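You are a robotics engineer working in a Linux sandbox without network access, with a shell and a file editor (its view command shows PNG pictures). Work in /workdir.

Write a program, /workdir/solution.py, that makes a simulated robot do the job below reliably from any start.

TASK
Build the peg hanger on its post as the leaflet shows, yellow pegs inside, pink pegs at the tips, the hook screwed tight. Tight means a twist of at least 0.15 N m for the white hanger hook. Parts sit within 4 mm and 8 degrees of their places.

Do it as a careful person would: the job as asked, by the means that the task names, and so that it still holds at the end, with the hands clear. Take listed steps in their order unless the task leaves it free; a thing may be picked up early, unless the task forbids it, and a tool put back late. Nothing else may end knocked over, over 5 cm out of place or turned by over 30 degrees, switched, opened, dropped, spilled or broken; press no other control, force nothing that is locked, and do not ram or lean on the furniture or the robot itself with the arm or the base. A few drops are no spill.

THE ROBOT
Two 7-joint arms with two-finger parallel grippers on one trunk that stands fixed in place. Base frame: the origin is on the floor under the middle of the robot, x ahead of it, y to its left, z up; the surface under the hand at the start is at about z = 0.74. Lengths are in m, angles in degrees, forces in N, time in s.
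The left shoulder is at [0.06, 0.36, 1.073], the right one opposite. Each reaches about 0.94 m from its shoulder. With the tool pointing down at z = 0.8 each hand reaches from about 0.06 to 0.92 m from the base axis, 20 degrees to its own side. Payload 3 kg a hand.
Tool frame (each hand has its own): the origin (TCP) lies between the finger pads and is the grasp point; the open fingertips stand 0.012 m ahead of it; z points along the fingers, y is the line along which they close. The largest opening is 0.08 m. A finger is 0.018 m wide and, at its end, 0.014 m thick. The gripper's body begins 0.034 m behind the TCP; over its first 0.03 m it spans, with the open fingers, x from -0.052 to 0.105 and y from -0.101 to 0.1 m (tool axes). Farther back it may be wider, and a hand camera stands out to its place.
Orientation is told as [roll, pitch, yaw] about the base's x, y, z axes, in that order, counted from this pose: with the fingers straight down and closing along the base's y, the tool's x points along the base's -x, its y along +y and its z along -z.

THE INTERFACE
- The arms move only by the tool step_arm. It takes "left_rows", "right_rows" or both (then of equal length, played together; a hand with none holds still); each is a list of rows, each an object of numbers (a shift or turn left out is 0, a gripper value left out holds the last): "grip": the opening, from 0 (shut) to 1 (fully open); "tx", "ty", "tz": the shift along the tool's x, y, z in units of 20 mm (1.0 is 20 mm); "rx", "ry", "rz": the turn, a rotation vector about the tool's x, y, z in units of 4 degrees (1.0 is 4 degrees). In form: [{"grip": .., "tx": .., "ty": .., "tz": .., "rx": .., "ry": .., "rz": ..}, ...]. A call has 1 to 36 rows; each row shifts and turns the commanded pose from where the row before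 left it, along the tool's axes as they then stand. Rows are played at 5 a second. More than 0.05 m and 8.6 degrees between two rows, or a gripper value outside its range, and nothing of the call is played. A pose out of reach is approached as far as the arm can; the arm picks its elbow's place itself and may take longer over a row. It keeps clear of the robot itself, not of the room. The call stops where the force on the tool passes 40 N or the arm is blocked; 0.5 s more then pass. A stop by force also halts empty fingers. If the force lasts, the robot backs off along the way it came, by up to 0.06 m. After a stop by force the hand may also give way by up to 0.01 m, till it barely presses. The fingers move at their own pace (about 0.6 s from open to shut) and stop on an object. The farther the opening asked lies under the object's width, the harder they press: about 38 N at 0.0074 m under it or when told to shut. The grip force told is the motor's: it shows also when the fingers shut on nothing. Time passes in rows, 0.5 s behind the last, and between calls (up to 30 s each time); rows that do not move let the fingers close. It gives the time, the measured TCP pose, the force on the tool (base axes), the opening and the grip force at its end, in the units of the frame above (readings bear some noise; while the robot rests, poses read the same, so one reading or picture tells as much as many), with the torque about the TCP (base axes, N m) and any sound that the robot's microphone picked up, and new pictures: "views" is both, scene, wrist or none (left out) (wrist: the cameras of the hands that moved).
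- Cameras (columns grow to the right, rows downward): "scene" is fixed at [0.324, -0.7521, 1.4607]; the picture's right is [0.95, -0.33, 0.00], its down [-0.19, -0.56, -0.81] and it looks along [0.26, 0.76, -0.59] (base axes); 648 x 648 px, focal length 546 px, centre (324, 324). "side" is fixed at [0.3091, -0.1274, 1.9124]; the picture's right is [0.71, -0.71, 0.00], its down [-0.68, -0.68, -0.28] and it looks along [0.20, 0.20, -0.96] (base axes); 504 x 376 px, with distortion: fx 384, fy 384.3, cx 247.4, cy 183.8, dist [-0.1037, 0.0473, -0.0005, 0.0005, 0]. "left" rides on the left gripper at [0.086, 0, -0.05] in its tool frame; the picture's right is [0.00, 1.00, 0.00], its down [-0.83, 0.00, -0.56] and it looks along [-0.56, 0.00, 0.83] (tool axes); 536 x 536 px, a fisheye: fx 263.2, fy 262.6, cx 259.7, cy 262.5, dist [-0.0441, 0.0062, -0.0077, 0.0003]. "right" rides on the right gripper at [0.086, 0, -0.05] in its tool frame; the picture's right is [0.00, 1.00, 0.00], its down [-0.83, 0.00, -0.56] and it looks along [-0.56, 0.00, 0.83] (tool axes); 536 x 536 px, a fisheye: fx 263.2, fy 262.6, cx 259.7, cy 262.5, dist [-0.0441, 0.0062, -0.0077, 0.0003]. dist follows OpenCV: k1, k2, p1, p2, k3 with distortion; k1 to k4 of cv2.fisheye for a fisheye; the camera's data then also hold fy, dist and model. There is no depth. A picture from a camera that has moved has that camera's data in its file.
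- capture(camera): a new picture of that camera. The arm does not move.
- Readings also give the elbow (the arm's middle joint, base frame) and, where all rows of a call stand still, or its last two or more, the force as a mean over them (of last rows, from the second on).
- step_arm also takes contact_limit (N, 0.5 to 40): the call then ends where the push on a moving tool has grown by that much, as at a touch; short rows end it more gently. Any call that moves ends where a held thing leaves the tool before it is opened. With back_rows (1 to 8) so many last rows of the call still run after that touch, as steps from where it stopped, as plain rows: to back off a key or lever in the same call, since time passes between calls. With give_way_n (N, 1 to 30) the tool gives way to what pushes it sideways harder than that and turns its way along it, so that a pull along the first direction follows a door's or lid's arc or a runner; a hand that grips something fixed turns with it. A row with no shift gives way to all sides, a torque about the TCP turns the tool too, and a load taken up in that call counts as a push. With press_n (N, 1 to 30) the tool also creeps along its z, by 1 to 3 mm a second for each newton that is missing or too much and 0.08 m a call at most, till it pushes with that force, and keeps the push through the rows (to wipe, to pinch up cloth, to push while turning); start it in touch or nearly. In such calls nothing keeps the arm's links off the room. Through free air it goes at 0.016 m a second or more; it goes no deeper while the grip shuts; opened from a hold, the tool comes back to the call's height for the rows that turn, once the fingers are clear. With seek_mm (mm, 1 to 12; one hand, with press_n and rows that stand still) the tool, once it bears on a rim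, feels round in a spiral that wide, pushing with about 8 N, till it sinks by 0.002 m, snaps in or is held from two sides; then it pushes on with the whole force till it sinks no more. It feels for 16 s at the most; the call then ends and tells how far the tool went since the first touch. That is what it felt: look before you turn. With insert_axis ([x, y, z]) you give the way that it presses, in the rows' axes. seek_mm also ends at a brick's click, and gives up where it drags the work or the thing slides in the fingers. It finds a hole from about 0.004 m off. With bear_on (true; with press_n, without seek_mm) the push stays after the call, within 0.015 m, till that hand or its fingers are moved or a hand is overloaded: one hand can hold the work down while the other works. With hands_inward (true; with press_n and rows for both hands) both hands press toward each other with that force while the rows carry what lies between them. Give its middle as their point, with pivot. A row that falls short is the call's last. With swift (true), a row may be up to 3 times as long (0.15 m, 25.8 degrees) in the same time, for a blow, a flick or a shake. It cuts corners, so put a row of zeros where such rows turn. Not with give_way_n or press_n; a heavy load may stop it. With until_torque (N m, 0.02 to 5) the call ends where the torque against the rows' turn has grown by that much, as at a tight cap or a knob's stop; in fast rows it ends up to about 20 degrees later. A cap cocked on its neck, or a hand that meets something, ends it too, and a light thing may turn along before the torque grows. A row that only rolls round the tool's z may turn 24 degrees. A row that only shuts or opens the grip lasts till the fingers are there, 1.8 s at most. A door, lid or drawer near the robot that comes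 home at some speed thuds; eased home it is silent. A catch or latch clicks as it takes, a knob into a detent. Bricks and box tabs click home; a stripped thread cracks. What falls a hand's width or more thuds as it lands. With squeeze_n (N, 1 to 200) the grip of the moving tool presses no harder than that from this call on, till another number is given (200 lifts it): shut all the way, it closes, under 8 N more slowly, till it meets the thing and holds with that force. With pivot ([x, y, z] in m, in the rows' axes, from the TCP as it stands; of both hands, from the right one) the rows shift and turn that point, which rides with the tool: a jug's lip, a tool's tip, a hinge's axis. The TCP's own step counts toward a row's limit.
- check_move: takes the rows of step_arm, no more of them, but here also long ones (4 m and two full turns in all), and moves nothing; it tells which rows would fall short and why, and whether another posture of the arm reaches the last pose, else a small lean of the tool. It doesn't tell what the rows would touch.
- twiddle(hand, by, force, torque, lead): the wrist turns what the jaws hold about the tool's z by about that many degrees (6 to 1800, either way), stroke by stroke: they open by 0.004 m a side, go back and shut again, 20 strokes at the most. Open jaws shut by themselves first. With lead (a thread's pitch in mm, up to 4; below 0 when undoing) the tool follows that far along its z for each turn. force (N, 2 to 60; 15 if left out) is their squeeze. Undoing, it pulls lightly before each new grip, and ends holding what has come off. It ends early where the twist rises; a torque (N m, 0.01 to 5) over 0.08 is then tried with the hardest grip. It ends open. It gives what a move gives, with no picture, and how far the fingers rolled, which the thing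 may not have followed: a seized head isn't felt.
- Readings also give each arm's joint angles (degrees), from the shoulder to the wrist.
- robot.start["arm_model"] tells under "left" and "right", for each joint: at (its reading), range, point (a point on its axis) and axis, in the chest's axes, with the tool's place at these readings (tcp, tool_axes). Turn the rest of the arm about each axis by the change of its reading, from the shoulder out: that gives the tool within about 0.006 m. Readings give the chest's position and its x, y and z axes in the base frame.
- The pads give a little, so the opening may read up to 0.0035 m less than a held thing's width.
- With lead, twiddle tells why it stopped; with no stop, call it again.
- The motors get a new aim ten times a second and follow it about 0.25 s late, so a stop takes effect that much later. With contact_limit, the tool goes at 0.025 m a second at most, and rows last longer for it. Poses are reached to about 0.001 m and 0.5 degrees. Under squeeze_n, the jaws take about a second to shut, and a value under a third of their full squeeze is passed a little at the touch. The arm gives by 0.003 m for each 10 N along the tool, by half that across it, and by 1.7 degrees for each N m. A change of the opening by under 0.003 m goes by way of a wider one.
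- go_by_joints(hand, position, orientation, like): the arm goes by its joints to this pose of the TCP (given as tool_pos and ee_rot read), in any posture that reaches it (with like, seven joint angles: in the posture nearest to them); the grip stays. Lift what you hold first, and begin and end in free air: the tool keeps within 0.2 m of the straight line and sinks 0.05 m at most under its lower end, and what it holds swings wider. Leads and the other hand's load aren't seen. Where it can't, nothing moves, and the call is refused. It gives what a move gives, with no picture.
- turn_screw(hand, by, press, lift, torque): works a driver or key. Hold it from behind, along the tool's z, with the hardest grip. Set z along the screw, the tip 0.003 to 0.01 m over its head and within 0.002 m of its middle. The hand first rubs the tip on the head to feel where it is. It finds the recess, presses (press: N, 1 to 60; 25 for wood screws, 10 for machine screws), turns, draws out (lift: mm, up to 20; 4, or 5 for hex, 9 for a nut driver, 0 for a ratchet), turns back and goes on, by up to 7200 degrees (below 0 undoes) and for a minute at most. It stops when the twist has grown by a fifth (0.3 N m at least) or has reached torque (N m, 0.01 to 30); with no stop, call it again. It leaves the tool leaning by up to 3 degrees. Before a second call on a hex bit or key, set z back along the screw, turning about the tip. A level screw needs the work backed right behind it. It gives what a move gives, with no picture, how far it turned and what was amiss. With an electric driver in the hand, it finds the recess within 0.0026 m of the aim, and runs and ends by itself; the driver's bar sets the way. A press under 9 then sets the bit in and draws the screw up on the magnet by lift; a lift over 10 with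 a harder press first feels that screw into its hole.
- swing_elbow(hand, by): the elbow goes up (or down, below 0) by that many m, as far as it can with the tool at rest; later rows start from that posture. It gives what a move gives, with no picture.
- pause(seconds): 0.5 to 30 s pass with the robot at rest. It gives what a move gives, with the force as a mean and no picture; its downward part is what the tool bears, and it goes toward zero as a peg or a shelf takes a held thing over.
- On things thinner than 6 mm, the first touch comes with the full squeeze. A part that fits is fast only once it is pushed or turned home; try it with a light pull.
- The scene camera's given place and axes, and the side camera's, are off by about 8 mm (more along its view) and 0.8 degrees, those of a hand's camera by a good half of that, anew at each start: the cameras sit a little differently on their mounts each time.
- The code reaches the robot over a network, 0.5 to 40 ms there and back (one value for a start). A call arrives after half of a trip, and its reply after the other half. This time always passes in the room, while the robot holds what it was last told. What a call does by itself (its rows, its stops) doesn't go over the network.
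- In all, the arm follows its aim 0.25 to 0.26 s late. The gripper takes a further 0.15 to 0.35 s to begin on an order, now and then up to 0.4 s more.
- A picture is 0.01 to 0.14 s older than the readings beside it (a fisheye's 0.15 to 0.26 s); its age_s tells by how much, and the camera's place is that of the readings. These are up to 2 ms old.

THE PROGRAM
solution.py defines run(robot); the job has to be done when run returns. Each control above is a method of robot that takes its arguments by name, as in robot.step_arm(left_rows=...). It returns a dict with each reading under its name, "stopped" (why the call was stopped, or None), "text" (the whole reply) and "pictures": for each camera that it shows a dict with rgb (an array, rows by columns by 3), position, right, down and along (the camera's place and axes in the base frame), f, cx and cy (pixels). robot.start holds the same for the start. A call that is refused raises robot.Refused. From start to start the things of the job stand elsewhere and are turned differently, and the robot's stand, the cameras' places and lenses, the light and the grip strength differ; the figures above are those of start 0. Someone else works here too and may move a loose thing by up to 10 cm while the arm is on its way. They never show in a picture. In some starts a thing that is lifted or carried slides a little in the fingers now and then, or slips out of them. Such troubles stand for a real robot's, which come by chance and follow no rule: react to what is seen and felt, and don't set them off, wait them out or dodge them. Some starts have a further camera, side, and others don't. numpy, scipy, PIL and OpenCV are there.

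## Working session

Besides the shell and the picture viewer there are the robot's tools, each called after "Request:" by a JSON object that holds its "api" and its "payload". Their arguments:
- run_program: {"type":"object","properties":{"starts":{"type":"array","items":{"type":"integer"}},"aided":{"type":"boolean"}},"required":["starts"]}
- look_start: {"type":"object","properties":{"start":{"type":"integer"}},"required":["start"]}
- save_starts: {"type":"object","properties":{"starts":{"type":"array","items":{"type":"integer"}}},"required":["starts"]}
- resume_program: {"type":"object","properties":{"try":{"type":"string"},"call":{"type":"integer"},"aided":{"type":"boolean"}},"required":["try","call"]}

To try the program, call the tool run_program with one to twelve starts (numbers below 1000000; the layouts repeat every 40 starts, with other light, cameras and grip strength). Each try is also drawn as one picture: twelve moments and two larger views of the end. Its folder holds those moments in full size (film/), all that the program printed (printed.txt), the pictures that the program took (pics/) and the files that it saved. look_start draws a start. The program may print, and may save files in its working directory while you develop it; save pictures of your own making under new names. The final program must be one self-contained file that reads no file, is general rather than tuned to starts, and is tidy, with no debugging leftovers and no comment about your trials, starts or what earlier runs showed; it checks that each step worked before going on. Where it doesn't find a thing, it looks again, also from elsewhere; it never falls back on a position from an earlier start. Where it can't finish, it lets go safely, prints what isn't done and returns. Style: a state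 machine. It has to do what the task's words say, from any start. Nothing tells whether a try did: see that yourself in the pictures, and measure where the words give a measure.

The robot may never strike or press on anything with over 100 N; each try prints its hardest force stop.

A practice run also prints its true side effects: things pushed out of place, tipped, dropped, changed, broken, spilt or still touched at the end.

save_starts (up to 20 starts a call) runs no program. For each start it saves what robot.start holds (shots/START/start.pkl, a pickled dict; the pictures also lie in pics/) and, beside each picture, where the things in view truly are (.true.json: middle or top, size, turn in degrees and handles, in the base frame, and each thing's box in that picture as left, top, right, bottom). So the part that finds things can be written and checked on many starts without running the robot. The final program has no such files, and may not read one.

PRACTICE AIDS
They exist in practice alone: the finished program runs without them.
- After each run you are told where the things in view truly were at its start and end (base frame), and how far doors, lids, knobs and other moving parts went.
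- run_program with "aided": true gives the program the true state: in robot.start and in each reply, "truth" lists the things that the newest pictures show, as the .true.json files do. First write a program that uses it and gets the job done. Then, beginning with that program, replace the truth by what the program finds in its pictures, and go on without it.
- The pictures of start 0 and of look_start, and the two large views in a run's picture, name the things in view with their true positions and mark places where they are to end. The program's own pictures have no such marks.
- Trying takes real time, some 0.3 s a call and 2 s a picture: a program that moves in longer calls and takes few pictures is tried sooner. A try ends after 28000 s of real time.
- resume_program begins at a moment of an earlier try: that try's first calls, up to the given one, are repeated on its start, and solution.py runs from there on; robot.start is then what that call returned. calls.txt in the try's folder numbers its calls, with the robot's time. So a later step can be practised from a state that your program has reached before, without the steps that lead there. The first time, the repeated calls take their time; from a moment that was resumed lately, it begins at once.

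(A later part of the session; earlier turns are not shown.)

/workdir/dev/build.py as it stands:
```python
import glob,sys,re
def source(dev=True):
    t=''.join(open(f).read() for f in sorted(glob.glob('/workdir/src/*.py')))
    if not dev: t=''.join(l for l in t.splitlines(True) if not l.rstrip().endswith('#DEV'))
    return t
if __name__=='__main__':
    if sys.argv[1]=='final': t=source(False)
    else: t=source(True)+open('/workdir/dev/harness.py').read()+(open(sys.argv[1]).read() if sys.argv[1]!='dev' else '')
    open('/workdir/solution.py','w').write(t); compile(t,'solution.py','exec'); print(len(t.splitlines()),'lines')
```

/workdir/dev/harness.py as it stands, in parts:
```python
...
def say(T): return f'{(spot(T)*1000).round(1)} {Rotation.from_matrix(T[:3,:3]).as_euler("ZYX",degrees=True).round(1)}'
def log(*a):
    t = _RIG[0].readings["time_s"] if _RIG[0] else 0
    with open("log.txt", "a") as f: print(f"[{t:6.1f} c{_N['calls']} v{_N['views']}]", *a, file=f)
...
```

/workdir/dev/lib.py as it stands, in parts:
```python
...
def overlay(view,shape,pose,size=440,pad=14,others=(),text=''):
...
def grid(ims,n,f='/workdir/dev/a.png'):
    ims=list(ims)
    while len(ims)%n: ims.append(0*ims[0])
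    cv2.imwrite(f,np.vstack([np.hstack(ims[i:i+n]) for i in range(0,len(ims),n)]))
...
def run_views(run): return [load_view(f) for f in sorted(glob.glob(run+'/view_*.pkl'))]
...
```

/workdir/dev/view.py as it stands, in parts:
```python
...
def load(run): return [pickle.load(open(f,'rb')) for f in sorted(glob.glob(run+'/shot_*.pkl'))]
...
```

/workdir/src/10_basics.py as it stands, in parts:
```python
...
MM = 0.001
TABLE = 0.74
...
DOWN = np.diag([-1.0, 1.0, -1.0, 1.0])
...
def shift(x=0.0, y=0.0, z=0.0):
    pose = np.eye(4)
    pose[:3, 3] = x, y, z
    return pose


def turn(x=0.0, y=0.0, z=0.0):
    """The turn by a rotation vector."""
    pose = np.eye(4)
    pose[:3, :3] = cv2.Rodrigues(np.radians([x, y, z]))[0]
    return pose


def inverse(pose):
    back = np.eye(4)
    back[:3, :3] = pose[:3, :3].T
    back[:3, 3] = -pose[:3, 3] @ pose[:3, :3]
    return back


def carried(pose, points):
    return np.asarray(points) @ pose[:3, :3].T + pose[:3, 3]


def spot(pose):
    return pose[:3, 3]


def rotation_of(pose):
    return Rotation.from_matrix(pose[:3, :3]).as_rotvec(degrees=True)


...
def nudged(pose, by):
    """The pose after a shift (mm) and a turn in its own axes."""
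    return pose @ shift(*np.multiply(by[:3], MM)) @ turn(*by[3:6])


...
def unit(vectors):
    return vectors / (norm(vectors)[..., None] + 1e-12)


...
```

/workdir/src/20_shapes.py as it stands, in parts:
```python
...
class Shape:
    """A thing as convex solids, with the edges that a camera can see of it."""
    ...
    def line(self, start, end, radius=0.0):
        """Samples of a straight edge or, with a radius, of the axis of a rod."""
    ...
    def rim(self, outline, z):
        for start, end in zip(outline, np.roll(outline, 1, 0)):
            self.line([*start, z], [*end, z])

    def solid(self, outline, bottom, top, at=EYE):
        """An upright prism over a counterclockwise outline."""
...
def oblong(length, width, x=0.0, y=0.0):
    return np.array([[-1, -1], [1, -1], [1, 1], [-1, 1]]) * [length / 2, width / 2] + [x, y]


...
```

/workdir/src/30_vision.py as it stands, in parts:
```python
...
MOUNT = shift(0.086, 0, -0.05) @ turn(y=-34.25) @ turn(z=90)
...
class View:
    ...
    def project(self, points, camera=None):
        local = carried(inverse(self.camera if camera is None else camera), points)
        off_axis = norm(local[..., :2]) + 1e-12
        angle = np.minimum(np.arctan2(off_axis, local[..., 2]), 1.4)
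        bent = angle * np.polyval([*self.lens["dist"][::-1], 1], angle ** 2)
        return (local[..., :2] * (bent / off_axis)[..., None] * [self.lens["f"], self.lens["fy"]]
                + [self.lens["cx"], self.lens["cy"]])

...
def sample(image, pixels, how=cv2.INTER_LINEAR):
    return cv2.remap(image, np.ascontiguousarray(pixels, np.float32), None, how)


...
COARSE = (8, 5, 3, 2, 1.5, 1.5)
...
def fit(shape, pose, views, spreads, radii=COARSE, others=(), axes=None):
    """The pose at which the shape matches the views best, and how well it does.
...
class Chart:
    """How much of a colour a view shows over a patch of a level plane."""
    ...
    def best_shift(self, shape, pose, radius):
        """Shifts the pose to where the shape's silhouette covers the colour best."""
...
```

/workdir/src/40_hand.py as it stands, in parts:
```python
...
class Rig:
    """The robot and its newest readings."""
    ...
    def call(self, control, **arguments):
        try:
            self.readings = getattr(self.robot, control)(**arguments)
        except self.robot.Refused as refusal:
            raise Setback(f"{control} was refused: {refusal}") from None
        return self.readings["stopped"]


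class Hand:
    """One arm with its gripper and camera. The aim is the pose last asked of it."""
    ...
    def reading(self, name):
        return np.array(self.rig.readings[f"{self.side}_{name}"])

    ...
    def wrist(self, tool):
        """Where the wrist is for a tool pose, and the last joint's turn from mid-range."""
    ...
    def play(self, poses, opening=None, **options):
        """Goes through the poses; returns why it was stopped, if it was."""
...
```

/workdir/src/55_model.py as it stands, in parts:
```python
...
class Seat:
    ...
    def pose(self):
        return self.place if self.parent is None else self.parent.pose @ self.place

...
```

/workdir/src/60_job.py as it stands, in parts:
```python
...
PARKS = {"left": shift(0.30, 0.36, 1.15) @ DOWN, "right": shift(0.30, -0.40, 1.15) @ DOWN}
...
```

Request:
{"api": "run_program", "payload": {"starts": [0]}}

```text
start 0: the program ran to its end; ended at 82 s after 54 calls; force stops 0; side effects: none; picture: runs/011_start0/film.png
truly, at the start (base frame, m): white hanger hub middle [0.777, -0.142, 0.765], turned 111.0 degrees; blue hanger arm middle [0.546, 0.272, 0.75], turned -157.0 degrees; yellow hanger peg middle [0.513, -0.053, 0.778], turned -86.0 degrees; pink hanger peg middle [0.516, -0.103, 0.778], turned -86.0 degrees; blue hanger arm middle [0.422, 0.221, 0.75], turned 61.0 degrees; yellow hanger peg middle [0.565, -0.149, 0.778], turned -86.0 degrees; pink hanger peg middle [0.559, -0.05, 0.778], turned -86.0 degrees; blue hanger arm middle [0.488, 0.482, 0.75], turned -90.0 degrees; yellow hanger peg middle [0.519, -0.152, 0.778], turned -86.0 degrees; pink hanger peg middle [0.562, -0.1, 0.778], turned -86.0 degrees; blue hanger arm middle [0.694, 0.275, 0.75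], turned 154.0 degrees; yellow hanger peg middle [0.608, -0.097, 0.778], turned -86.0 degrees; pink hanger peg middle [0.605, -0.047, 0.778], turned -86.0 degrees; blue hanger arm middle [0.602, 0.428, 0.75], turned -107.0 degrees; yellow hanger peg middle [0.611, -0.147, 0.778], turned -86.0 degrees; pink hanger peg middle [0.657, -0.144, 0.778], turned -86.0 degrees
truly, at the end (base frame, m): white hanger hub middle [0.777, -0.142, 0.765], turned 111.0 degrees; blue hanger arm middle [0.546, 0.272, 0.75], turned -157.0 degrees; yellow hanger peg middle [0.513, -0.053, 0.778], turned -86.0 degrees; pink hanger peg middle [0.516, -0.103, 0.778], turned -86.0 degrees; blue hanger arm middle [0.422, 0.221, 0.75], turned 61.0 degrees; yellow hanger peg middle [0.565, -0.149, 0.778], turned -86.0 degrees; pink hanger peg middle [0.559, -0.05, 0.778], turned -86.0 degrees; blue hanger arm middle [0.488, 0.482, 0.75], turned -90.0 degrees; yellow hanger peg middle [0.519, -0.152, 0.778], turned -86.0 degrees; pink hanger peg middle [0.562, -0.1, 0.778], turned -86.0 degrees; blue hanger arm middle [0.694, 0.275, 0.75], turned 154.0 degrees; yellow hanger peg middle [0.608, -0.097, 0.778], turned -86.0 degrees; pink hanger peg middle [0.605, -0.047, 0.778], turned -86.0 degrees; blue hanger arm middle [0.602, 0.428, 0.75], turned -107.0 degrees; yellow hanger peg middle [0.611, -0.147, 0.778], turned -86.0 degrees; pink hanger peg middle [0.657, -0.144, 0.778], turned -86.0 degrees
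```

```bash
cd /workdir; cat runs/011_start0/log.txt | cut -c1-1200 | sed 's/  */ /g'
```

```text
[ 2.6 c1 v0] start [ 639. -260. 1071.] roll -55 swivel -1 elbow [ 178. -344. 1380.] [ 5.2 6.9 4.8 109.8 -0.6 63.3 10.2]
[ 5.3 c2 v0] roll [ 620. -100. 1000.] roll 0 swivel -5 elbow [ 220. -308. 1352.] [ 10.2 16.5 15.8 108.1 -5.2 56.3 -41.7]
[ 6.6 c3 v0] roll [ 620. -100. 1000.] roll 30 swivel -6 elbow [ 222. -312. 1352.] [ 7.1 16.8 19.3 108. -6.6 56.5 -70.6]
[ 8.0 c4 v0] roll [ 620. -100. 1000.] roll 60 swivel -8 elbow [ 224. -318. 1352.] [ 3.7 17.1 22.9 108.3 -7.8 56.2 -99.9]
[ 9.3 c5 v0] roll [ 620. -100. 999.] roll 90 swivel -8 elbow [ 225. -320. 1351.] [ 0.4 17.5 26.6 108.4 -9.3 56.2 -128.9]
[ 10.7 c6 v0] roll [ 620. -100. 1000.] roll 120 swivel -10 elbow [ 227. -328. 1351.] [ -3.1 18.2 30.5 108.2 -11. 56.4 -158. ]
[ 12.0 c7 v0] roll [ 620. -100. 1000.] roll 145 swivel -12 elbow [ 230. -333. 1350.] [ -6.3 18.6 33.9 108.3 -12.4 56.5 -182. ]
[ 13.4 c8 v0] roll [ 619. -100. 1000.] roll 120 swivel -10 elbow [ 225. -326. 1350.] [ -3.2 18. 30.5 108.4 -10.9 56.4 -157.6]
[ 14.7 c9 v0] roll [ 620. -100. 1000.] roll 90 swivel -9 elbow [ 226. -322. 1353.] [ 0.2 17.6 26.7 108.2 -9.3 56.3 -128.8]
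[ 16.1 c10 v0] roll [ 619. -100. 1000.] roll 60 swivel -8 elbow [ 222. -321. 1354.] [ 3.5 17. 23.1 108.5 -7.7 56. -99.7]
[ 17.4 c11 v0] roll [ 620. -100. 1000.] roll 30 swivel -7 elbow [ 222. -315. 1352.] [ 6.7 16.6 19.6 108.4 -6.4 55.9 -70.7]
[ 18.8 c12 v0] roll [ 620. -100. 1000.] roll 0 swivel -5 elbow [ 221. -308. 1351.] [ 10.1 16.5 16. 108.2 -5.6 56.3 -41.1]
[ 20.1 c13 v0] roll [ 620. -100. 1000.] roll -30 swivel -5 elbow [ 219. -306. 1353.] [ 13.1 16.3 12.7 108.2 -4.1 56.2 -12. ]
[ 21.5 c14 v0] roll [ 620. -100. 999.] roll -60 swivel -3 elbow [ 216. -302. 1355.] [ 16.1 16.1 9.3 108.3 -2.9 55.9 17.1]
[ 22.8 c15 v0] roll [ 620. -100. 1000.] roll -90 swivel -2 elbow [ 215. -297. 1356.] [ 19.2 15.9 6.1 108.4 -1.8 55.8 46.1]
[ 24.2 c16 v0] roll [ 620. -100. 1000.] roll -120 swivel -1 elbow [ 213. -293. 1355.] [ 22.2 15.7 2.8 108.5 -0.7 55.6 75.7]
[ 25.5 c17 v0] roll [ 620. -99. 1000.] roll -145 swivel 0 elbow [ 208. -292. 1355.] [ 24.8 15.7 0.2 108.6 0. 55.5 100.2]
[ 26.9 c18 v0] roll [ 620. -100. 1000.] roll -120 swivel -1 elbow [ 212. -294. 1350.] [ 22.2 15.8 2.9 108.4 -0.8 55.6 75.5]
[ 28.3 c19 v0] roll [ 620. -100. 1000.] roll -90 swivel -2 elbow [ 211. -298. 1356.] [ 19.1 15.9 6.2 108.4 -1.8 55.7 46.1]
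[ 29.6 c20 v0] roll [ 620. -100. 1000.] roll -60 swivel -4 elbow [ 217. -303. 1356.] [ 16. 16.1 9.5 108.2 -2.9 56. 16.6]
[ 31.0 c21 v0] roll [ 620. -100. 1000.] roll -30 swivel -4 elbow [ 219. -305. 1353.] [ 13. 16.3 12.8 108.2 -4.2 56.2 -12.3]
[ 32.4 c22 v0] roll [ 620. -100. 1000.] roll 0 swivel -6 elbow [ 221. -310. 1353.] [ 9.8 16.4 16.3 108.4 -5.2 55.8 -41.9]
[ 36.1 c23 v0] jump [ 620. -100. 1000.] roll 120 swivel -11 elbow [ 228. -330. 1349.] [ -3.4 18.2 30.8 108.2 -11.3 56.5 -157.7]
[ 38.6 c24 v0] still [ 620. -100. 1000.] roll 120 swivel -11 elbow [ 228. -330. 1349.] [ -3.4 18.2 30.8 108.2 -11.3 56.5 -157.5]
[ 39.6 c25 v0] x [ 550. -101. 1000.] roll 120 swivel -4 elbow [ 165. -324. 1378.] [ -5.3 6.6 33.8 122.8 -4.9 51.5 -161.5]
[ 40.7 c26 v0] x [ 479. -101. 1001.] roll 120 swivel 3 elbow [ 99. -316. 1393.] [ -4. -5. 35.5 134.5 3.7 49.8 -167.6]
[ 41.8 c27 v0] x [ 410. -101. 1000.] roll 120 swivel 10 elbow [ 30. -315. 1394.] [ 1.7 -16.8 34.7 145.1 12.4 49.2 -174.6]
[ 42.7 c28 v0] x [ 481. -100. 1001.] roll 120 swivel 3 elbow [ 104. -317. 1393.] [ -3. -4.6 34.5 134.2 3.4 49.7 -167.5]
[ 44.1 c29 v0] x [ 621. -101. 1001.] roll 120 swivel -10 elbow [ 228. -327. 1354.] [ -2.8 18.3 30. 107.7 -10.7 57.1 -158.1]
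[ 44.9 c30 v0] swing [ 621. -101. 1000.] roll 120 swivel -10 elbow [ 228. -327. 1354.] [ -2.8 18.2 29.9 107.9 -10.7 56.9 -158.1]
[ 44.9 c30 v0] time_s: 44.9 | left_tool_pos: [0.3004, 0.3603, 1.1509] | left_ee_rot: [0.0, 0.0, 0.0] | left_wrist_force: [0.3, -0.6, -0.6] | left_ft_torque: [-0.04, 0.0, -0.01] | left_gripper_width: 0.0799 | left_finger_force: 0.0 | left_joint angles: [1.4, -60.9, -1.0, 154.3, -0.8, 86.5, 1.0] | left_elbow: [-0.1754, 0.364, 1.297
[ 47.5 c31 v0] still [ 621. -101. 1000.] roll 120 swivel -10 elbow [ 228. -327. 1354.] [ -2.8 18.2 29.9 107.9 -10.7 56.9 -158.1]
[ 48.2 c32 v0] x [ 608. -100. 1000.] roll 120 swivel -10 elbow [ 219. -330. 1360.] [ -3.2 16. 30.5 111.1 -9.8 54.9 -158.5]
[ 49.2 c33 v0] x [ 549. -100. 999.] roll 120 swivel -4 elbow [ 168. -322. 1376.] [ -4.4 6.5 32.9 123. -4.4 51.1 -161.5]
[ 50.1 c34 v0] x [479. -99. 999.] roll 120 swivel 3 elbow [ 104. -316. 1397.] [ -2.9 -5. 34.6 135. 3.7 48.7 -167.6]
[ 51.3 c35 v0] x [410. -98. 999.] roll 120 swivel 11 elbow [ 32. -310. 1393.] [ 0.4 -16.7 36.3 145. 13.1 49.2 -174.6]
[ 52.3 c36 v0] x [ 479. -98. 1001.] roll 120 swivel 3 elbow [ 103. -313. 1395.] [ -4.5 -4.9 36.2 134.3 3.7 49.7 -167.4]
[ 53.6 c37 v0] x [ 619. -98. 1000.] roll 120 swivel -11 elbow [ 227. -331. 1351.] [ -4. 18.4 31.5 108.1 -11.3 56.7 -157.2]
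[ 57.4 c38 v0] back [ 619. -99. 1000.] roll 0 swivel -5 elbow [ 216. -312. 1356.] [ 9.4 16.3 16.9 108.5 -5.6 55.9 -40.8]
[ 61.1 c39 v0] jump [ 619. -99. 1000.] roll -120 swivel -1 elbow [ 214. -294. 1354.] [ 21.7 15.7 3.6 108.7 -1.4 55.5 76.2]
[ 63.7 c40 v0] still [ 619. -99. 1000.] roll -120 swivel -1 elbow [ 214. -294. 1354.] [ 21.7 15.7 3.6 108.7 -1.5 55.5 76. ]
[ 64.8 c41 v0] x [548. -98. 999.] roll -121 swivel 0 elbow [ 157. -308. 1381.] [ 23. 5.6 5.3 122.9 -0.9 51.4 76.2]
[ 65.7 c42 v0] x [478. -99. 999.] roll -120 swivel 1 elbow [ 107. -325. 1394.] [ 24.7 -4.4 7.4 135.2 0.4 48.6 75.1]
[ 66.7 c43 v0] x [408. -98. 998.] roll -121 swivel 2 elbow [ 57. -350. 1400.] [ 27.3 -14. 9.7 145.7 3. 47.7 73.4]
[ 67.6 c44 v0] x [479. -99. 999.] roll -120 swivel 1 elbow [ 109. -326. 1395.] [ 23.9 -4. 7.9 134.6 1. 49.5 74.3]
[ 69.0 c45 v0] x [ 619. -98. 1000.] roll -120 swivel -2 elbow [ 212. -298. 1355.] [ 20.7 15.8 4.8 108.4 -1.6 55.8 76. ]
[ 69.8 c46 v0] swing [619. -98. 999.] roll -120 swivel -2 elbow [ 212. -298. 1355.] [ 20.7 15.8 4.7 108.5 -1.6 55.6 76.6]
[ 69.8 c46 v0] time_s: 69.8 | left_tool_pos: [0.3003, 0.3601, 1.151] | left_ee_rot: [0.0, 0.0, 0.0] | left_wrist_force: [-0.1, 0.1, 0.4] | left_ft_torque: [0.01, -0.01, 0.02] | left_gripper_width: 0.0799 | left_finger_force: 0.0 | left_joint angles: [1.4, -60.9, -1.0, 154.3, -0.8, 86.5, 1.0] | left_elbow: [-0.1754, 0.364, 1.2971]
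[ 72.3 c47 v0] still [ 619. -98. 1000.] roll -120 swivel -2 elbow [ 212. -298. 1355.] [ 20.7 15.8 4.7 108.5 -1.6 55.6 76.6]
[ 73.1 c48 v0] x [ 610. -100. 1000.] roll -120 swivel -2 elbow [ 206. -299. 1357.] [ 20.7 14.4 4.9 110.6 -1.6 55.1 75.9]
[ 74.2 c49 v0] x [ 550. -100. 1000.] roll -120 swivel -1 elbow [ 163. -308. 1379.] [ 21.7 5.7 6.3 122.5 -0.7 51.7 75.1]
[ 75.3 c50 v0] x [ 480. -101. 1001.] roll -120 swivel 1 elbow [ 108. -325. 1394.] [ 23.2 -4.2 8.3 134.7 0.8 49.2 74.1]
[ 76.2 c51 v0] x [ 411. -102. 1000.] roll -119 swivel 3 elbow [ 54. -346. 1397.] [ 25.9 -14.2 10.4 145.5 3.3 48.1 71.9]
[ 77.2 c52 v0] x [ 479. -102. 1000.] roll -120 swivel 0 elbow [ 110. -328. 1394.] [ 22.6 -4.1 8.9 134.5 1.3 49.8 73.7]
[ 78.5 c53 v0] x [ 620. -100. 1001.] roll -120 swivel -2 elbow [ 215. -297. 1355.] [ 19.6 15.8 5.7 108.4 -2. 55.9 75.9]
[ 82.3 c54 v0] back [ 620. -100. 1001.] roll 0 swivel -6 elbow [ 222. -312. 1352.] [ 7.4 16.6 18.8 108.3 -6.3 56.2 -41. ]
[ 82.3 c54 v0] {'at': [5.15, 6.9, 4.79, 109.84, -0.64, 63.28, 10.19], 'range': [[-164.0, 164.0], [-99.0, 99.0], [-164.0, 164.0], [6.0, 174.0], [-164.0, 164.0], [-33.0, 179.0], [-209.0, 119.0]], 'point': [[0.06, -0.36, 0.0], [0.06, -0.36, 0.0], [0.0978, -0.3566, 0.3137], [0.1785, -0.3424, 0.3038], [0.5527, -0.276, 0.2049], [0.5527, -0.276, 0.2049], [0.6393, -0.2605, 0.0979]], 'axis': [[0.0, 0.0, 1.0], [-0.0898, 0.996, 0.0], [0.1196, 0.0108, 0.9928], [-0.172, 0.985, 0.01], [0.8791, 0.1581, -0.4496], [-0.177, 0.9842, 0.0], [0.0, 0.0, -1.0]], 'slides': [False, False, False, False, False, False, False], 'tcp': [0.6393, -0.2605, -0.0021], 'tool_axes': [[-1.0, -0.0001, 0.0], [-0.0001, 1.0, 0.0], [0.0, 0.0, -1.0]]}
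```

```bash
cd /workdir/dev; cat > ik.py <<'E'
from lib import *
class Kin:
    def __init__(s,start,side):
        m=start['arm_model'][side];s.at=np.array(m['at']);s.P=np.array(m['point'])+start['chest position'];s.A=np.array(m['axis']);s.A=unit(s.A);s.rng=np.array(m['range'])
        s.T=shift(*np.array(m['tcp'])+start['chest position']);s.T[:3,:3]=Rotation.from_matrix(np.array(m['tool_axes']).T).as_matrix();s.q=s.at.copy()
    def fk(s,q):
        G=np.eye(4);P=[];A=[]
        for p,a,d in zip(s.P,s.A,q-s.at):
            P.append(carried(G,p));A.append(G[:3,:3]@a);G=G@shift(*p)@turn(*a*d)@shift(*-p)
        return G@s.T,np.array(P),np.array(A)
    def goto(s,T,n=2):
        T0=s.fk(s.q)[0]
        for _ in range(8):
            C,P,A=s.fk(s.q);e=np.r_[spot(T)-spot(C),np.radians(rotation_of(T@inverse(C)))]
            J=np.r_[np.cross(A,spot(C)-P).T,A.T];dq=J.T@np.linalg.solve(J@J.T+1e-4*np.eye(6),e)
            s.q=np.clip(s.q+np.degrees(dq)*min(1,.1/(abs(dq).max()+1e-9)),*s.rng.T)
    def elbow(s): return s.fk(s.q)[1][3]
    def swivel(s):
        _,P,_=s.fk(s.q);a=unit(P[4]-P[0]);d=P[3]-P[0];d-=a*(d@a);up=unit(np.array([0,0,1.])-a*a[2]);return np.degrees(np.arctan2(d@np.cross(up,a),d@up))
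if __name__=='__main__':
    st=pickle.load(open('/workdir/shots/0/start.pkl','rb'));rig=Rig(types.SimpleNamespace(start=st));h=Hand(rig,'right');k=Kin(st,'right')
    def go(T):
        for p in h.line(h.aim,T,.01,2): k.goto(p)
        h.aim=T;print((spot(T)*1e3).round(),round(k.swivel()),(k.elbow()*1e3).round(),k.q.round(1))
    at=lambda x,y,z,roll: shift(x,y,z)@turn(z=np.degrees(np.arctan2(y+.36,x-.06))+roll+45)@DOWN
    for r in (0,145,-145,120): go(at(.62,-.1,1,r))
    go(at(.41,-.1,1,120))
    st=pickle.load(open('/workdir/shots/5/start.pkl','rb'));rig=Rig(types.SimpleNamespace(start=st));h=Hand(rig,'left');k=Kin(st,'left')
    V=[v for v in run_views('/workdir/runs/010_start5') if v.hand.side=='left'];print()
    for T in [v.tool for v in V[:2]]+[PARKS['left']]+[v.tool for v in V[2:]]: go(T)
    for p in h.line(h.aim,PARKS['left'])[::3]: go(p)
E
python ik.py
```

```text
[ 620. -100. 1000.] -5 [ 219. -308. 1354.] [ 10.2  16.4  15.8 108.4  -5.3  56.  -41.5]
[ 620. -100. 1000.] -11 [ 230. -332. 1350.] [  -6.1   18.7   33.7  108.2  -12.3   56.7 -181.9]
[ 620. -100. 1000.] 0 [ 210. -290. 1355.] [ 2.500e+01  1.580e+01 -2.000e-01  1.084e+02  1.000e-01  5.580e+01
  1.000e+02]
[ 620. -100. 1000.] -9 [ 228. -327. 1351.] [  -3.    18.1   30.3  108.2  -10.8   56.5 -157.9]
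[ 410. -100. 1000.] 10 [  33. -313. 1395.] [   1.2  -16.6   35.2  144.9   12.5   49.5 -174.5]

[ 502.  280. 1118.] -2 [  34.  356. 1399.] [  5.6 -19.    4.2 131.9   1.5  67.1   9. ]
[ 661.  281. 1100.] 1 [ 190.  345. 1372.] [  4.4   9.    3.3 102.7  -0.6  68.3   7.9]
[ 300.  360. 1150.] 2 [-176.  370. 1299.] [  1.9 -61.   -1.3 154.5  -1.1  86.4   1.3]
[626.  69. 955.] 10 [ 253.  308. 1331.] [  5.3  24.1  24.1 105.8 -12.3  52.6  87.7]
[624.  68. 921.] 21 [ 310.  316. 1279.] [ -0.7  38.5  35.1  90.8 -20.9  73.3  12.8]
[624.  67. 972.] 13 [ 234.  340. 1349.] [-10.8  19.9  39.3 117.6 -21.4  33.7  14.6]
[624.  69. 931.] 26 [ 293.  365. 1301.] [-16.9  35.   50.  105.4 -32.2  55.2 -59.9]
[624.  67. 940.] 40 [ 313.  405. 1274.] [ -26.8   44.4   64.5  103.8  -45.2   62.6 -142.8]
[612.  78. 948.] 37 [ 300.  411. 1289.] [ -29.8   41.2   65.8  107.5  -43.    61.2 -136.3]
[576. 110. 971.] 29 [ 250.  419. 1332.] [ -40.3   30.5   71.4  117.9  -34.8   57.1 -118.9]
[540. 143. 995.] 19 [ 186.  407. 1371.] [ -58.3   18.4   85.1  127.4  -22.9   53.5 -105.4]
[ 504.  176. 1018.] 21 [ 141.  440. 1379.] [-86.7  20.9 111.7 134.7 -23.5  55.9 -84.1]
[ 468.  208. 1041.] 27 [ 101.  486. 1371.] [-102.1   29.8  125.8  140.6  -27.3   61.   -60.5]
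[ 432.  241. 1065.] 31 [  52.  519. 1358.] [-113.8   38.1  136.   145.7  -27.8   66.5  -39.6]
[ 396.  273. 1088.] 33 [  -2.  537. 1340.] [-124.1   46.2  144.3  149.7  -26.1   72.5  -20.6]
[ 360.  306. 1111.] 35 [ -59.  541. 1318.] [-133.8   53.9  151.4  152.4  -23.2   79.    -3.4]
[ 324.  338. 1134.] 36 [-114.  529. 1292.] [-143.3   61.2  157.4  153.7  -19.7   85.8   12.2]
```

```bash
cd /workdir; cat > dev/x_b.py <<'E'

def run(robot):
    rig=Rig(robot);h=Hand(rig,'right');l=Hand(rig,'left');l.go(PARKS['left'])
    def st(tag):
        e=h.reading('elbow');w,r=h.wrist(h.pose);a=unit(w-h.shoulder);d=e-h.shoulder;d-=a*(d@a);up=unit(np.array([0,0,1.])-a*a[2]);left=np.cross(up,a)
        log(tag,say(h.pose@DOWN),'roll',round(r),'swivel',round(np.degrees(np.arctan2(d@left,d@up))),'elbow',(e*1e3).round(),h.reading('joint angles'))
    def at(x,y,z,roll,tilt=0):
        return shift(x,y,z)@turn(z=np.degrees(np.arctan2(y+.36,x-.06))+roll+45)@DOWN@turn(y=tilt)
    def swing(by):
        rig.call('swing_elbow',hand='right',by=by);st('swing %.2f'%by);log([x for x in rig.readings['text'].split('\n') if not x.startswith(('left_','right_','chest','time'))])
    for x,y in ((.62,-.1),(.78,-.05)):
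        h.go(at(x,y,.96,0));st('go')
        for by in (-.012,.2,-.03,.2,-.06,.2,.2): swing(by)
        h.play([h.aim]);st('same aim')
    h.go(at(.62,-.1,1,0));swing(-.05)
    q=h.reading('joint angles');like=q.copy();like[0]=q[0]+q[2];like[2]=0;like[4]=0
    rig.call('go_by_joints',hand='right',position=list(h.reading('tool_pos')),orientation=list(h.reading('ee_rot')),like=list(map(float,like)));st('joints')
E
python dev/build.py dev/x_b.py
```

```text
1249 lines
```

Request:
{"api": "run_program", "payload": {"starts": [0]}}

```text
start 0: the program ran to its end; ended at 36 s after 22 calls; force stops 0; side effects: none; picture: runs/012_start0/film.png
truly, at the start (base frame, m): white hanger hub middle [0.777, -0.142, 0.765], turned 111.0 degrees; blue hanger arm middle [0.546, 0.272, 0.75], turned -157.0 degrees; yellow hanger peg middle [0.513, -0.053, 0.778], turned -86.0 degrees; pink hanger peg middle [0.516, -0.103, 0.778], turned -86.0 degrees; blue hanger arm middle [0.422, 0.221, 0.75], turned 61.0 degrees; yellow hanger peg middle [0.565, -0.149, 0.778], turned -86.0 degrees; pink hanger peg middle [0.559, -0.05, 0.778], turned -86.0 degrees; blue hanger arm middle [0.488, 0.482, 0.75], turned -90.0 degrees; yellow hanger peg middle [0.519, -0.152, 0.778], turned -86.0 degrees; pink hanger peg middle [0.562, -0.1, 0.778], turned -86.0 degrees; blue hanger arm middle [0.694, 0.275, 0.75], turned 154.0 degrees; yellow hanger peg middle [0.608, -0.097, 0.778], turned -86.0 degrees; pink hanger peg middle [0.605, -0.047, 0.778], turned -86.0 degrees; blue hanger arm middle [0.602, 0.428, 0.75], turned -107.0 degrees; yellow hanger peg middle [0.611, -0.147, 0.778], turned -86.0 degrees; pink hanger peg middle [0.657, -0.144, 0.778], turned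 -86.0 degrees
truly, at the end (base frame, m): white hanger hub middle [0.777, -0.142, 0.765], turned 111.0 degrees; blue hanger arm middle [0.546, 0.272, 0.75], turned -157.0 degrees; yellow hanger peg middle [0.513, -0.053, 0.778], turned -86.0 degrees; pink hanger peg middle [0.516, -0.103, 0.778], turned -86.0 degrees; blue hanger arm middle [0.422, 0.221, 0.75], turned 61.0 degrees; yellow hanger peg middle [0.565, -0.149, 0.778], turned -86.0 degrees; pink hanger peg middle [0.559, -0.05, 0.778], turned -86.0 degrees; blue hanger arm middle [0.488, 0.482, 0.75], turned -90.0 degrees; yellow hanger peg middle [0.519, -0.152, 0.778], turned -86.0 degrees; pink hanger peg middle [0.562, -0.1, 0.778], turned -86.0 degrees; blue hanger arm middle [0.694, 0.275, 0.75], turned 154.0 degrees; yellow hanger peg middle [0.608, -0.097, 0.778], turned -86.0 degrees; pink hanger peg middle [0.605, -0.047, 0.778], turned -86.0 degrees; blue hanger arm middle [0.602, 0.428, 0.75], turned -107.0 degrees; yellow hanger peg middle [0.611, -0.147, 0.778], turned -86.0 degrees; pink hanger peg middle [0.657, -0.144, 0.778], turned -86.0 degrees
```

```bash
cd /workdir; cat runs/012_start0/log.txt | cut -c1-300 | sed 's/  */ /g'
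```

```text
[ 5.7 c2 v0] go [619.9 -99.7 959.9] [70.2 0.2 -0.1] roll 0 swivel -6 elbow [ 234. -306. 1343.] [ 10.2 19.5 15.8 110.3 -7. 51.2 -40.6]
[ 7.0 c3 v0] swing -0.01 [ 620. -100.1 959.5] [69.9 0.1 -0.1] roll 0 swivel -17 elbow [ 254. -346. 1335.] [-11.6 23.9 39.7 109.9 -19.2 52.9 -32.5]
[ 7.0 c3 v0] []
[ 8.1 c4 v0] swing 0.20 [619.8 -99.7 959.5] [70. 0.1 -0.1] roll 0 swivel -11 elbow [ 244. -323. 1340.] [ -1.4 21.2 28.4 110.2 -12.8 51.7 -36.6]
[ 8.1 c4 v0] ['right hand out of reach, approached as far as the arm can: row 1']
[ 9.6 c5 v0] swing -0.03 [ 620. -100. 959.4] [69.9 0.1 -0.2] roll 0 swivel -30 elbow [ 275. -389. 1314.] [-26.7 32.3 57.9 108.9 -32.9 57.1 -24. ]
[ 9.6 c5 v0] []
[ 11.1 c6 v0] swing 0.20 [619.9 -99.6 959.5] [69.9 0.1 0. ] roll 0 swivel -13 elbow [ 247. -332. 1340.] [ -3.5 21.6 30.7 110.1 -13.9 51.9 -35.8]
[ 11.1 c6 v0] ['right hand out of reach, approached as far as the arm can: row 1']
[ 12.7 c7 v0] swing -0.06 [ 619.9 -100.2 959.9] [69.9 0.1 -0.2] roll 0 swivel -44 elbow [ 298. -435. 1284.] [-35.3 44. 71. 107.5 -47. 64.4 -16. ]
[ 12.7 c7 v0] []
[ 14.2 c8 v0] swing 0.20 [619.6 -99.9 959.5] [69.9 0. 0. ] roll 0 swivel -17 elbow [ 252. -348. 1337.] [-11.9 23.9 40. 109.9 -19.1 52.9 -32.5]
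[ 14.2 c8 v0] ['right hand out of reach, approached as far as the arm can: row 1']
[ 15.3 c9 v0] swing 0.20 [619.5 -99.7 959.5] [69.9 0.1 -0.1] roll 0 swivel -11 elbow [ 244. -324. 1342.] [ -1.1 21. 28. 110.3 -12.6 51.6 -36.7]
[ 15.3 c9 v0] ['right hand out of reach, approached as far as the arm can: row 1']
[ 16.1 c10 v0] same aim [619.6 -99.9 959.4] [69.9 0.1 -0.1] roll 0 swivel -11 elbow [ 244. -324. 1342.] [ -1.1 21.1 28.1 110.3 -12.6 51.6 -36.7]
[ 18.4 c11 v0] go [780.7 -51.1 960.8] [68.3 0.1 -0. ] roll 0 swivel -24 elbow [ 353. -266. 1183.] [ 12.4 55.9 21.7 51. -18.5 75.9 -38.7]
[ 19.5 c12 v0] swing -0.01 [780. -50.1 960.3] [68.4 0.2 0. ] roll 0 swivel -32 elbow [ 356. -276. 1182.] [ 6.5 58.8 35.1 50.5 -30.3 77.9 -35. ]
[ 19.5 c12 v0] []
[ 20.6 c13 v0] swing 0.20 [779.9 -50.2 960.3] [68.4 0.1 0. ] roll 0 swivel -26 elbow [ 354. -269. 1185.] [ 9.8 56.8 27.2 51.1 -23.3 76.4 -37.1]
[ 20.6 c13 v0] ['right hand out of reach, approached as far as the arm can: row 1']
[ 22.1 c14 v0] swing -0.03 [780.6 -51.3 960.3] [68.3 0.1 -0.1] roll 0 swivel -53 elbow [ 367. -294. 1163.] [ -0.5 65.2 54.5 49.4 -48.4 82.7 -30.3]
[ 22.1 c14 v0] []
[ 23.5 c15 v0] swing 0.20 [779.5 -49.5 960.1] [68.4 0.1 0. ] roll 0 swivel -25 elbow [ 352. -269. 1187.] [ 11.2 56.3 24.3 51.2 -20.6 76. -38. ]
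[ 23.5 c15 v0] ['right hand out of reach, approached as far as the arm can: row 1']
[ 25.6 c16 v0] swing -0.06 [780.2 -50.6 960.1] [68.3 0.1 -0. ] roll 0 swivel -80 elbow [ 376. -308. 1131.] [ -5.1 77.3 81.3 47.8 -74.9 92.3 -26.3]
[ 25.6 c16 v0] []
[ 27.5 c17 v0] swing 0.20 [779.7 -49.6 960.8] [68.4 0.1 0. ] roll 0 swivel -28 elbow [ 353. -273. 1185.] [ 9.5 56.9 27.9 51.1 -23.8 76.5 -36.9]
[ 27.5 c17 v0] ['right hand out of reach, approached as far as the arm can: row 1']
[ 28.6 c18 v0] swing 0.20 [779.9 -50.7 960.5] [68.4 0.1 0. ] roll 0 swivel -19 elbow [ 349. -262. 1186.] [ 13.6 55.3 19.1 51.6 -16.2 75.3 -39.4]
[ 28.6 c18 v0] ['right hand out of reach, approached as far as the arm can: row 1']
[ 30.1 c19 v0] same aim [780.4 -50.3 960.4] [68.4 0.1 0. ] roll 0 swivel -21 elbow [ 351. -264. 1188.] [ 13.8 55.6 19. 50.9 -16.2 75.6 -39.4]
[ 33.5 c21 v0] swing -0.05 [ 620.6 -99.3 1000.1] [69.9 0. -0.2] roll 0 swivel -38 elbow [ 278. -414. 1307.] [-35.1 37.5 70.7 106.1 -39.3 65.5 -20.2]
[ 33.5 c21 v0] []
[ 36.0 c22 v0] joints [ 621. -98.9 1000.3] [69.9 0.1 -0.2] roll 0 swivel -4 elbow [ 215. -304. 1356.] [ 14.9 16.3 10.9 108. -3.9 56. -42.3]
```

```bash
cd /workdir/dev; cat > t9.py <<'E'
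from lib import *
M={5:dict(right=[-1.39,-1.76,-7.79,-0.35,-0.11,0.2],left=[5.17,-0.99,-10.61,-0.12,0.39,0.11]),13:dict(right=[2.85,0.73,4.62,-0.56,0.48,0.03],left=[-5.94,1.15,1.87,0.18,-0.33,-0.23])}
def sheet(w,h):
    s=Shape('leaflet','white',360,8.);s.rim(oblong(h,w,h/2),0);return s
ims=[]
for k,g in((5,(.80,.03,-10)),(13,(.87,.13,-4))):
    V=run_views(f'/workdir/runs/010_start{k}')
    for v in V: v.hand.mount=nudged(MOUNT,M[k][v.hand.side])
    V=V[:4]+[V[5],V[10]]
    s=Shape('l','white',360);s.solid(oblong(297,420,148.5),-1,0,shift(z=.004)@turn(y=-55))
    ch=Chart(V[2],'white',(.6,-.5),(1.3,.7),TABLE,[],6*MM)
    best=max((ch.best_shift(s,shift(g[0],g[1],TABLE)@turn(z=y),.1) for y in range(-20,21,2)),key=lambda x:x[0]);print(best[0],say(best[1]))
    for w,h in((420,297),(410,297),(420,290),(410,290),(400,283)):
        P,m=fit(sheet(w,h),best[1]@shift(z=.004)@turn(y=-55),V,(10,10,10,.5,4,3),(16,12)+COARSE);print(k,w,h,say(P),round(m,2))
        if (w,h)==(420,297): ims+=[overlay(v,sheet(w,h),P,size=460) for v in V[:4]]
grid(ims,4)
E
python t9.py
```

```text
0.20481016 [731.6  34.3 740. ] [-6.  0.  0.]
5 420 297 [743.1  46.2 737.6] [ -5.3 -50.1  -0.7] 0.26
5 410 297 [742.   53.2 727.6] [ -4.6 -52.8  -1.7] 0.34
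5 420 290 [745.   48.2 725. ] [ -3.  -52.6  -3. ] 0.27
5 410 290 [751.1  57.7 722.6] [ -6.8 -55.4  -0.2] 0.35
5 400 283 [759.8  57.7 719.4] [ -9.9 -59.1   3. ] 0.45
0.113565266 [802.3 104.6 740. ] [2. 0. 0.]
13 420 297 [809.1 123.2 746.2] [  0.5 -53.6   1.1] 0.39
13 410 297 [826.9 134.6 723.2] [ -1.6 -58.5   3.1] 0.55
13 420 290 [808.6 127.  743.3] [ -1.1 -53.6   2.2] 0.39
13 410 290 [810.4 129.1 741.2] [ -0.9 -55.1   1.8] 0.37
13 400 283 [807.2 118.6 737.6] [  3.8 -51.3  -2. ] 0.37
```

View /workdir/dev/a.png

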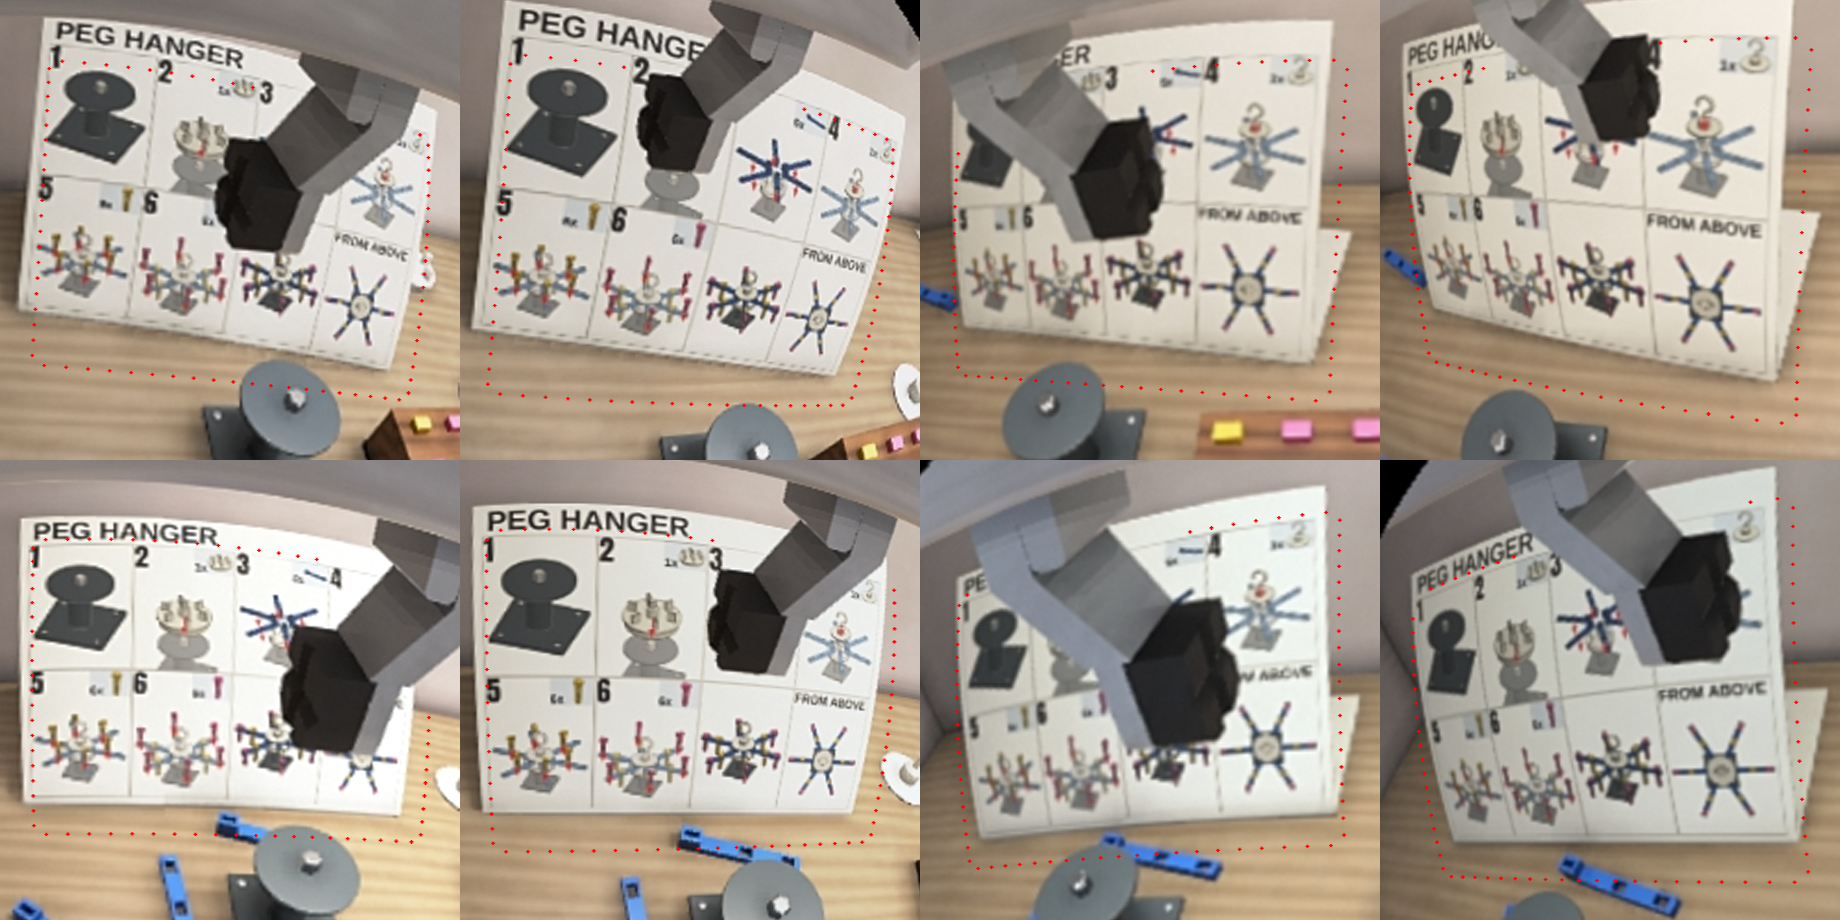

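```bash
cd /workdir/dev; cat > t9.py <<'E'
from lib import *
M={5:dict(right=[-1.39,-1.76,-7.79,-0.35,-0.11,0.2],left=[5.17,-0.99,-10.61,-0.12,0.39,0.11]),13:dict(right=[2.85,0.73,4.62,-0.56,0.48,0.03],left=[-5.94,1.15,1.87,0.18,-0.33,-0.23])}
def sheet(w,h):
    s=Shape('leaflet','white',360,8.);s.rim(oblong(h,w,h/2),0);return s
def score(V,P,w=420,h=297):
    ins=np.r_[[[x,y,0] for x in (.006,h*MM-.006) for y in np.linspace(-.2,.2,20)],[[x,y,0] for y in(-w/2*MM+.006,w/2*MM-.006) for x in np.linspace(.01,.29,15)]]
    out=ins+np.r_[[[d,0,0] for d in(-.016,.016) for _ in range(20)],[[0,d,0] for d in(-.016,.016) for _ in range(15)]]
    return sum((sample(v.tone,v.project(carried(P,ins))[None])-sample(v.tone,v.project(carried(P,out))[None]))[0,:,0].clip(-.3,.3).mean() for v in V)
ims=[]
for k,g in((5,(.80,.05,-10)),(13,(.87,.13,-4))):
    V=run_views(f'/workdir/runs/010_start{k}')
    for v in V: v.hand.mount=nudged(MOUNT,M[k][v.hand.side])
    V=V[:4]
    G=max((shift(g[0]+dx,g[1]+dy,TABLE)@turn(z=g[2]+a)@turn(y=-l) for dx in np.arange(-.02,.021,.01) for dy in np.arange(-.03,.031,.01) for a in range(-4,5,2) for l in(55,60)),key=lambda P:score(V,P));print(say(G))
    for w,h in((420,297),(410,297),(420,290),(410,290),(400,283)):
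        P,m=fit(sheet(w,h),G,V,(10,10,10,.5,4,3),COARSE);print(k,w,h,say(P),round(m,2))
        if (w,h)==(420,297): ims+=[overlay(v,sheet(w,h),P,size=460) for v in V[:4]]
grid(ims,4)
E
python t9.py
```

```text
[800.  60. 740.] [-10. -60.   0.]
5 420 297 [790.6  61.7 749.4] [ -9.6 -59.9   0.2] 0.89
5 410 297 [788.8  58.9 751.1] [-10.3 -60.3   1.5] 0.78
5 420 290 [791.1  61.7 748.4] [ -9.8 -60.1   0.4] 0.82
5 410 290 [789.   59.  750.8] [-10.5 -60.4   1.7] 0.76
5 400 283 [800.2  56.2 730.6] [-11.5 -61.7   1.7] 0.5
[860. 140. 740.] [  0. -60.   0.]
13 420 297 [851.6 137.6 746.3] [  0.1 -59.9   0. ] 0.82
13 410 297 [849.5 132.7 748.6] [ -0.4 -60.6   1.4] 0.89
13 420 290 [851.7 137.6 746. ] [  0.1 -60.    0. ] 0.86
13 410 290 [849.4 133.  748.7] [ -0.6 -60.6   1.6] 0.83
13 400 283 [852.4 140.7 744.9] [  0.  -52.6   0.4] 0.62
```

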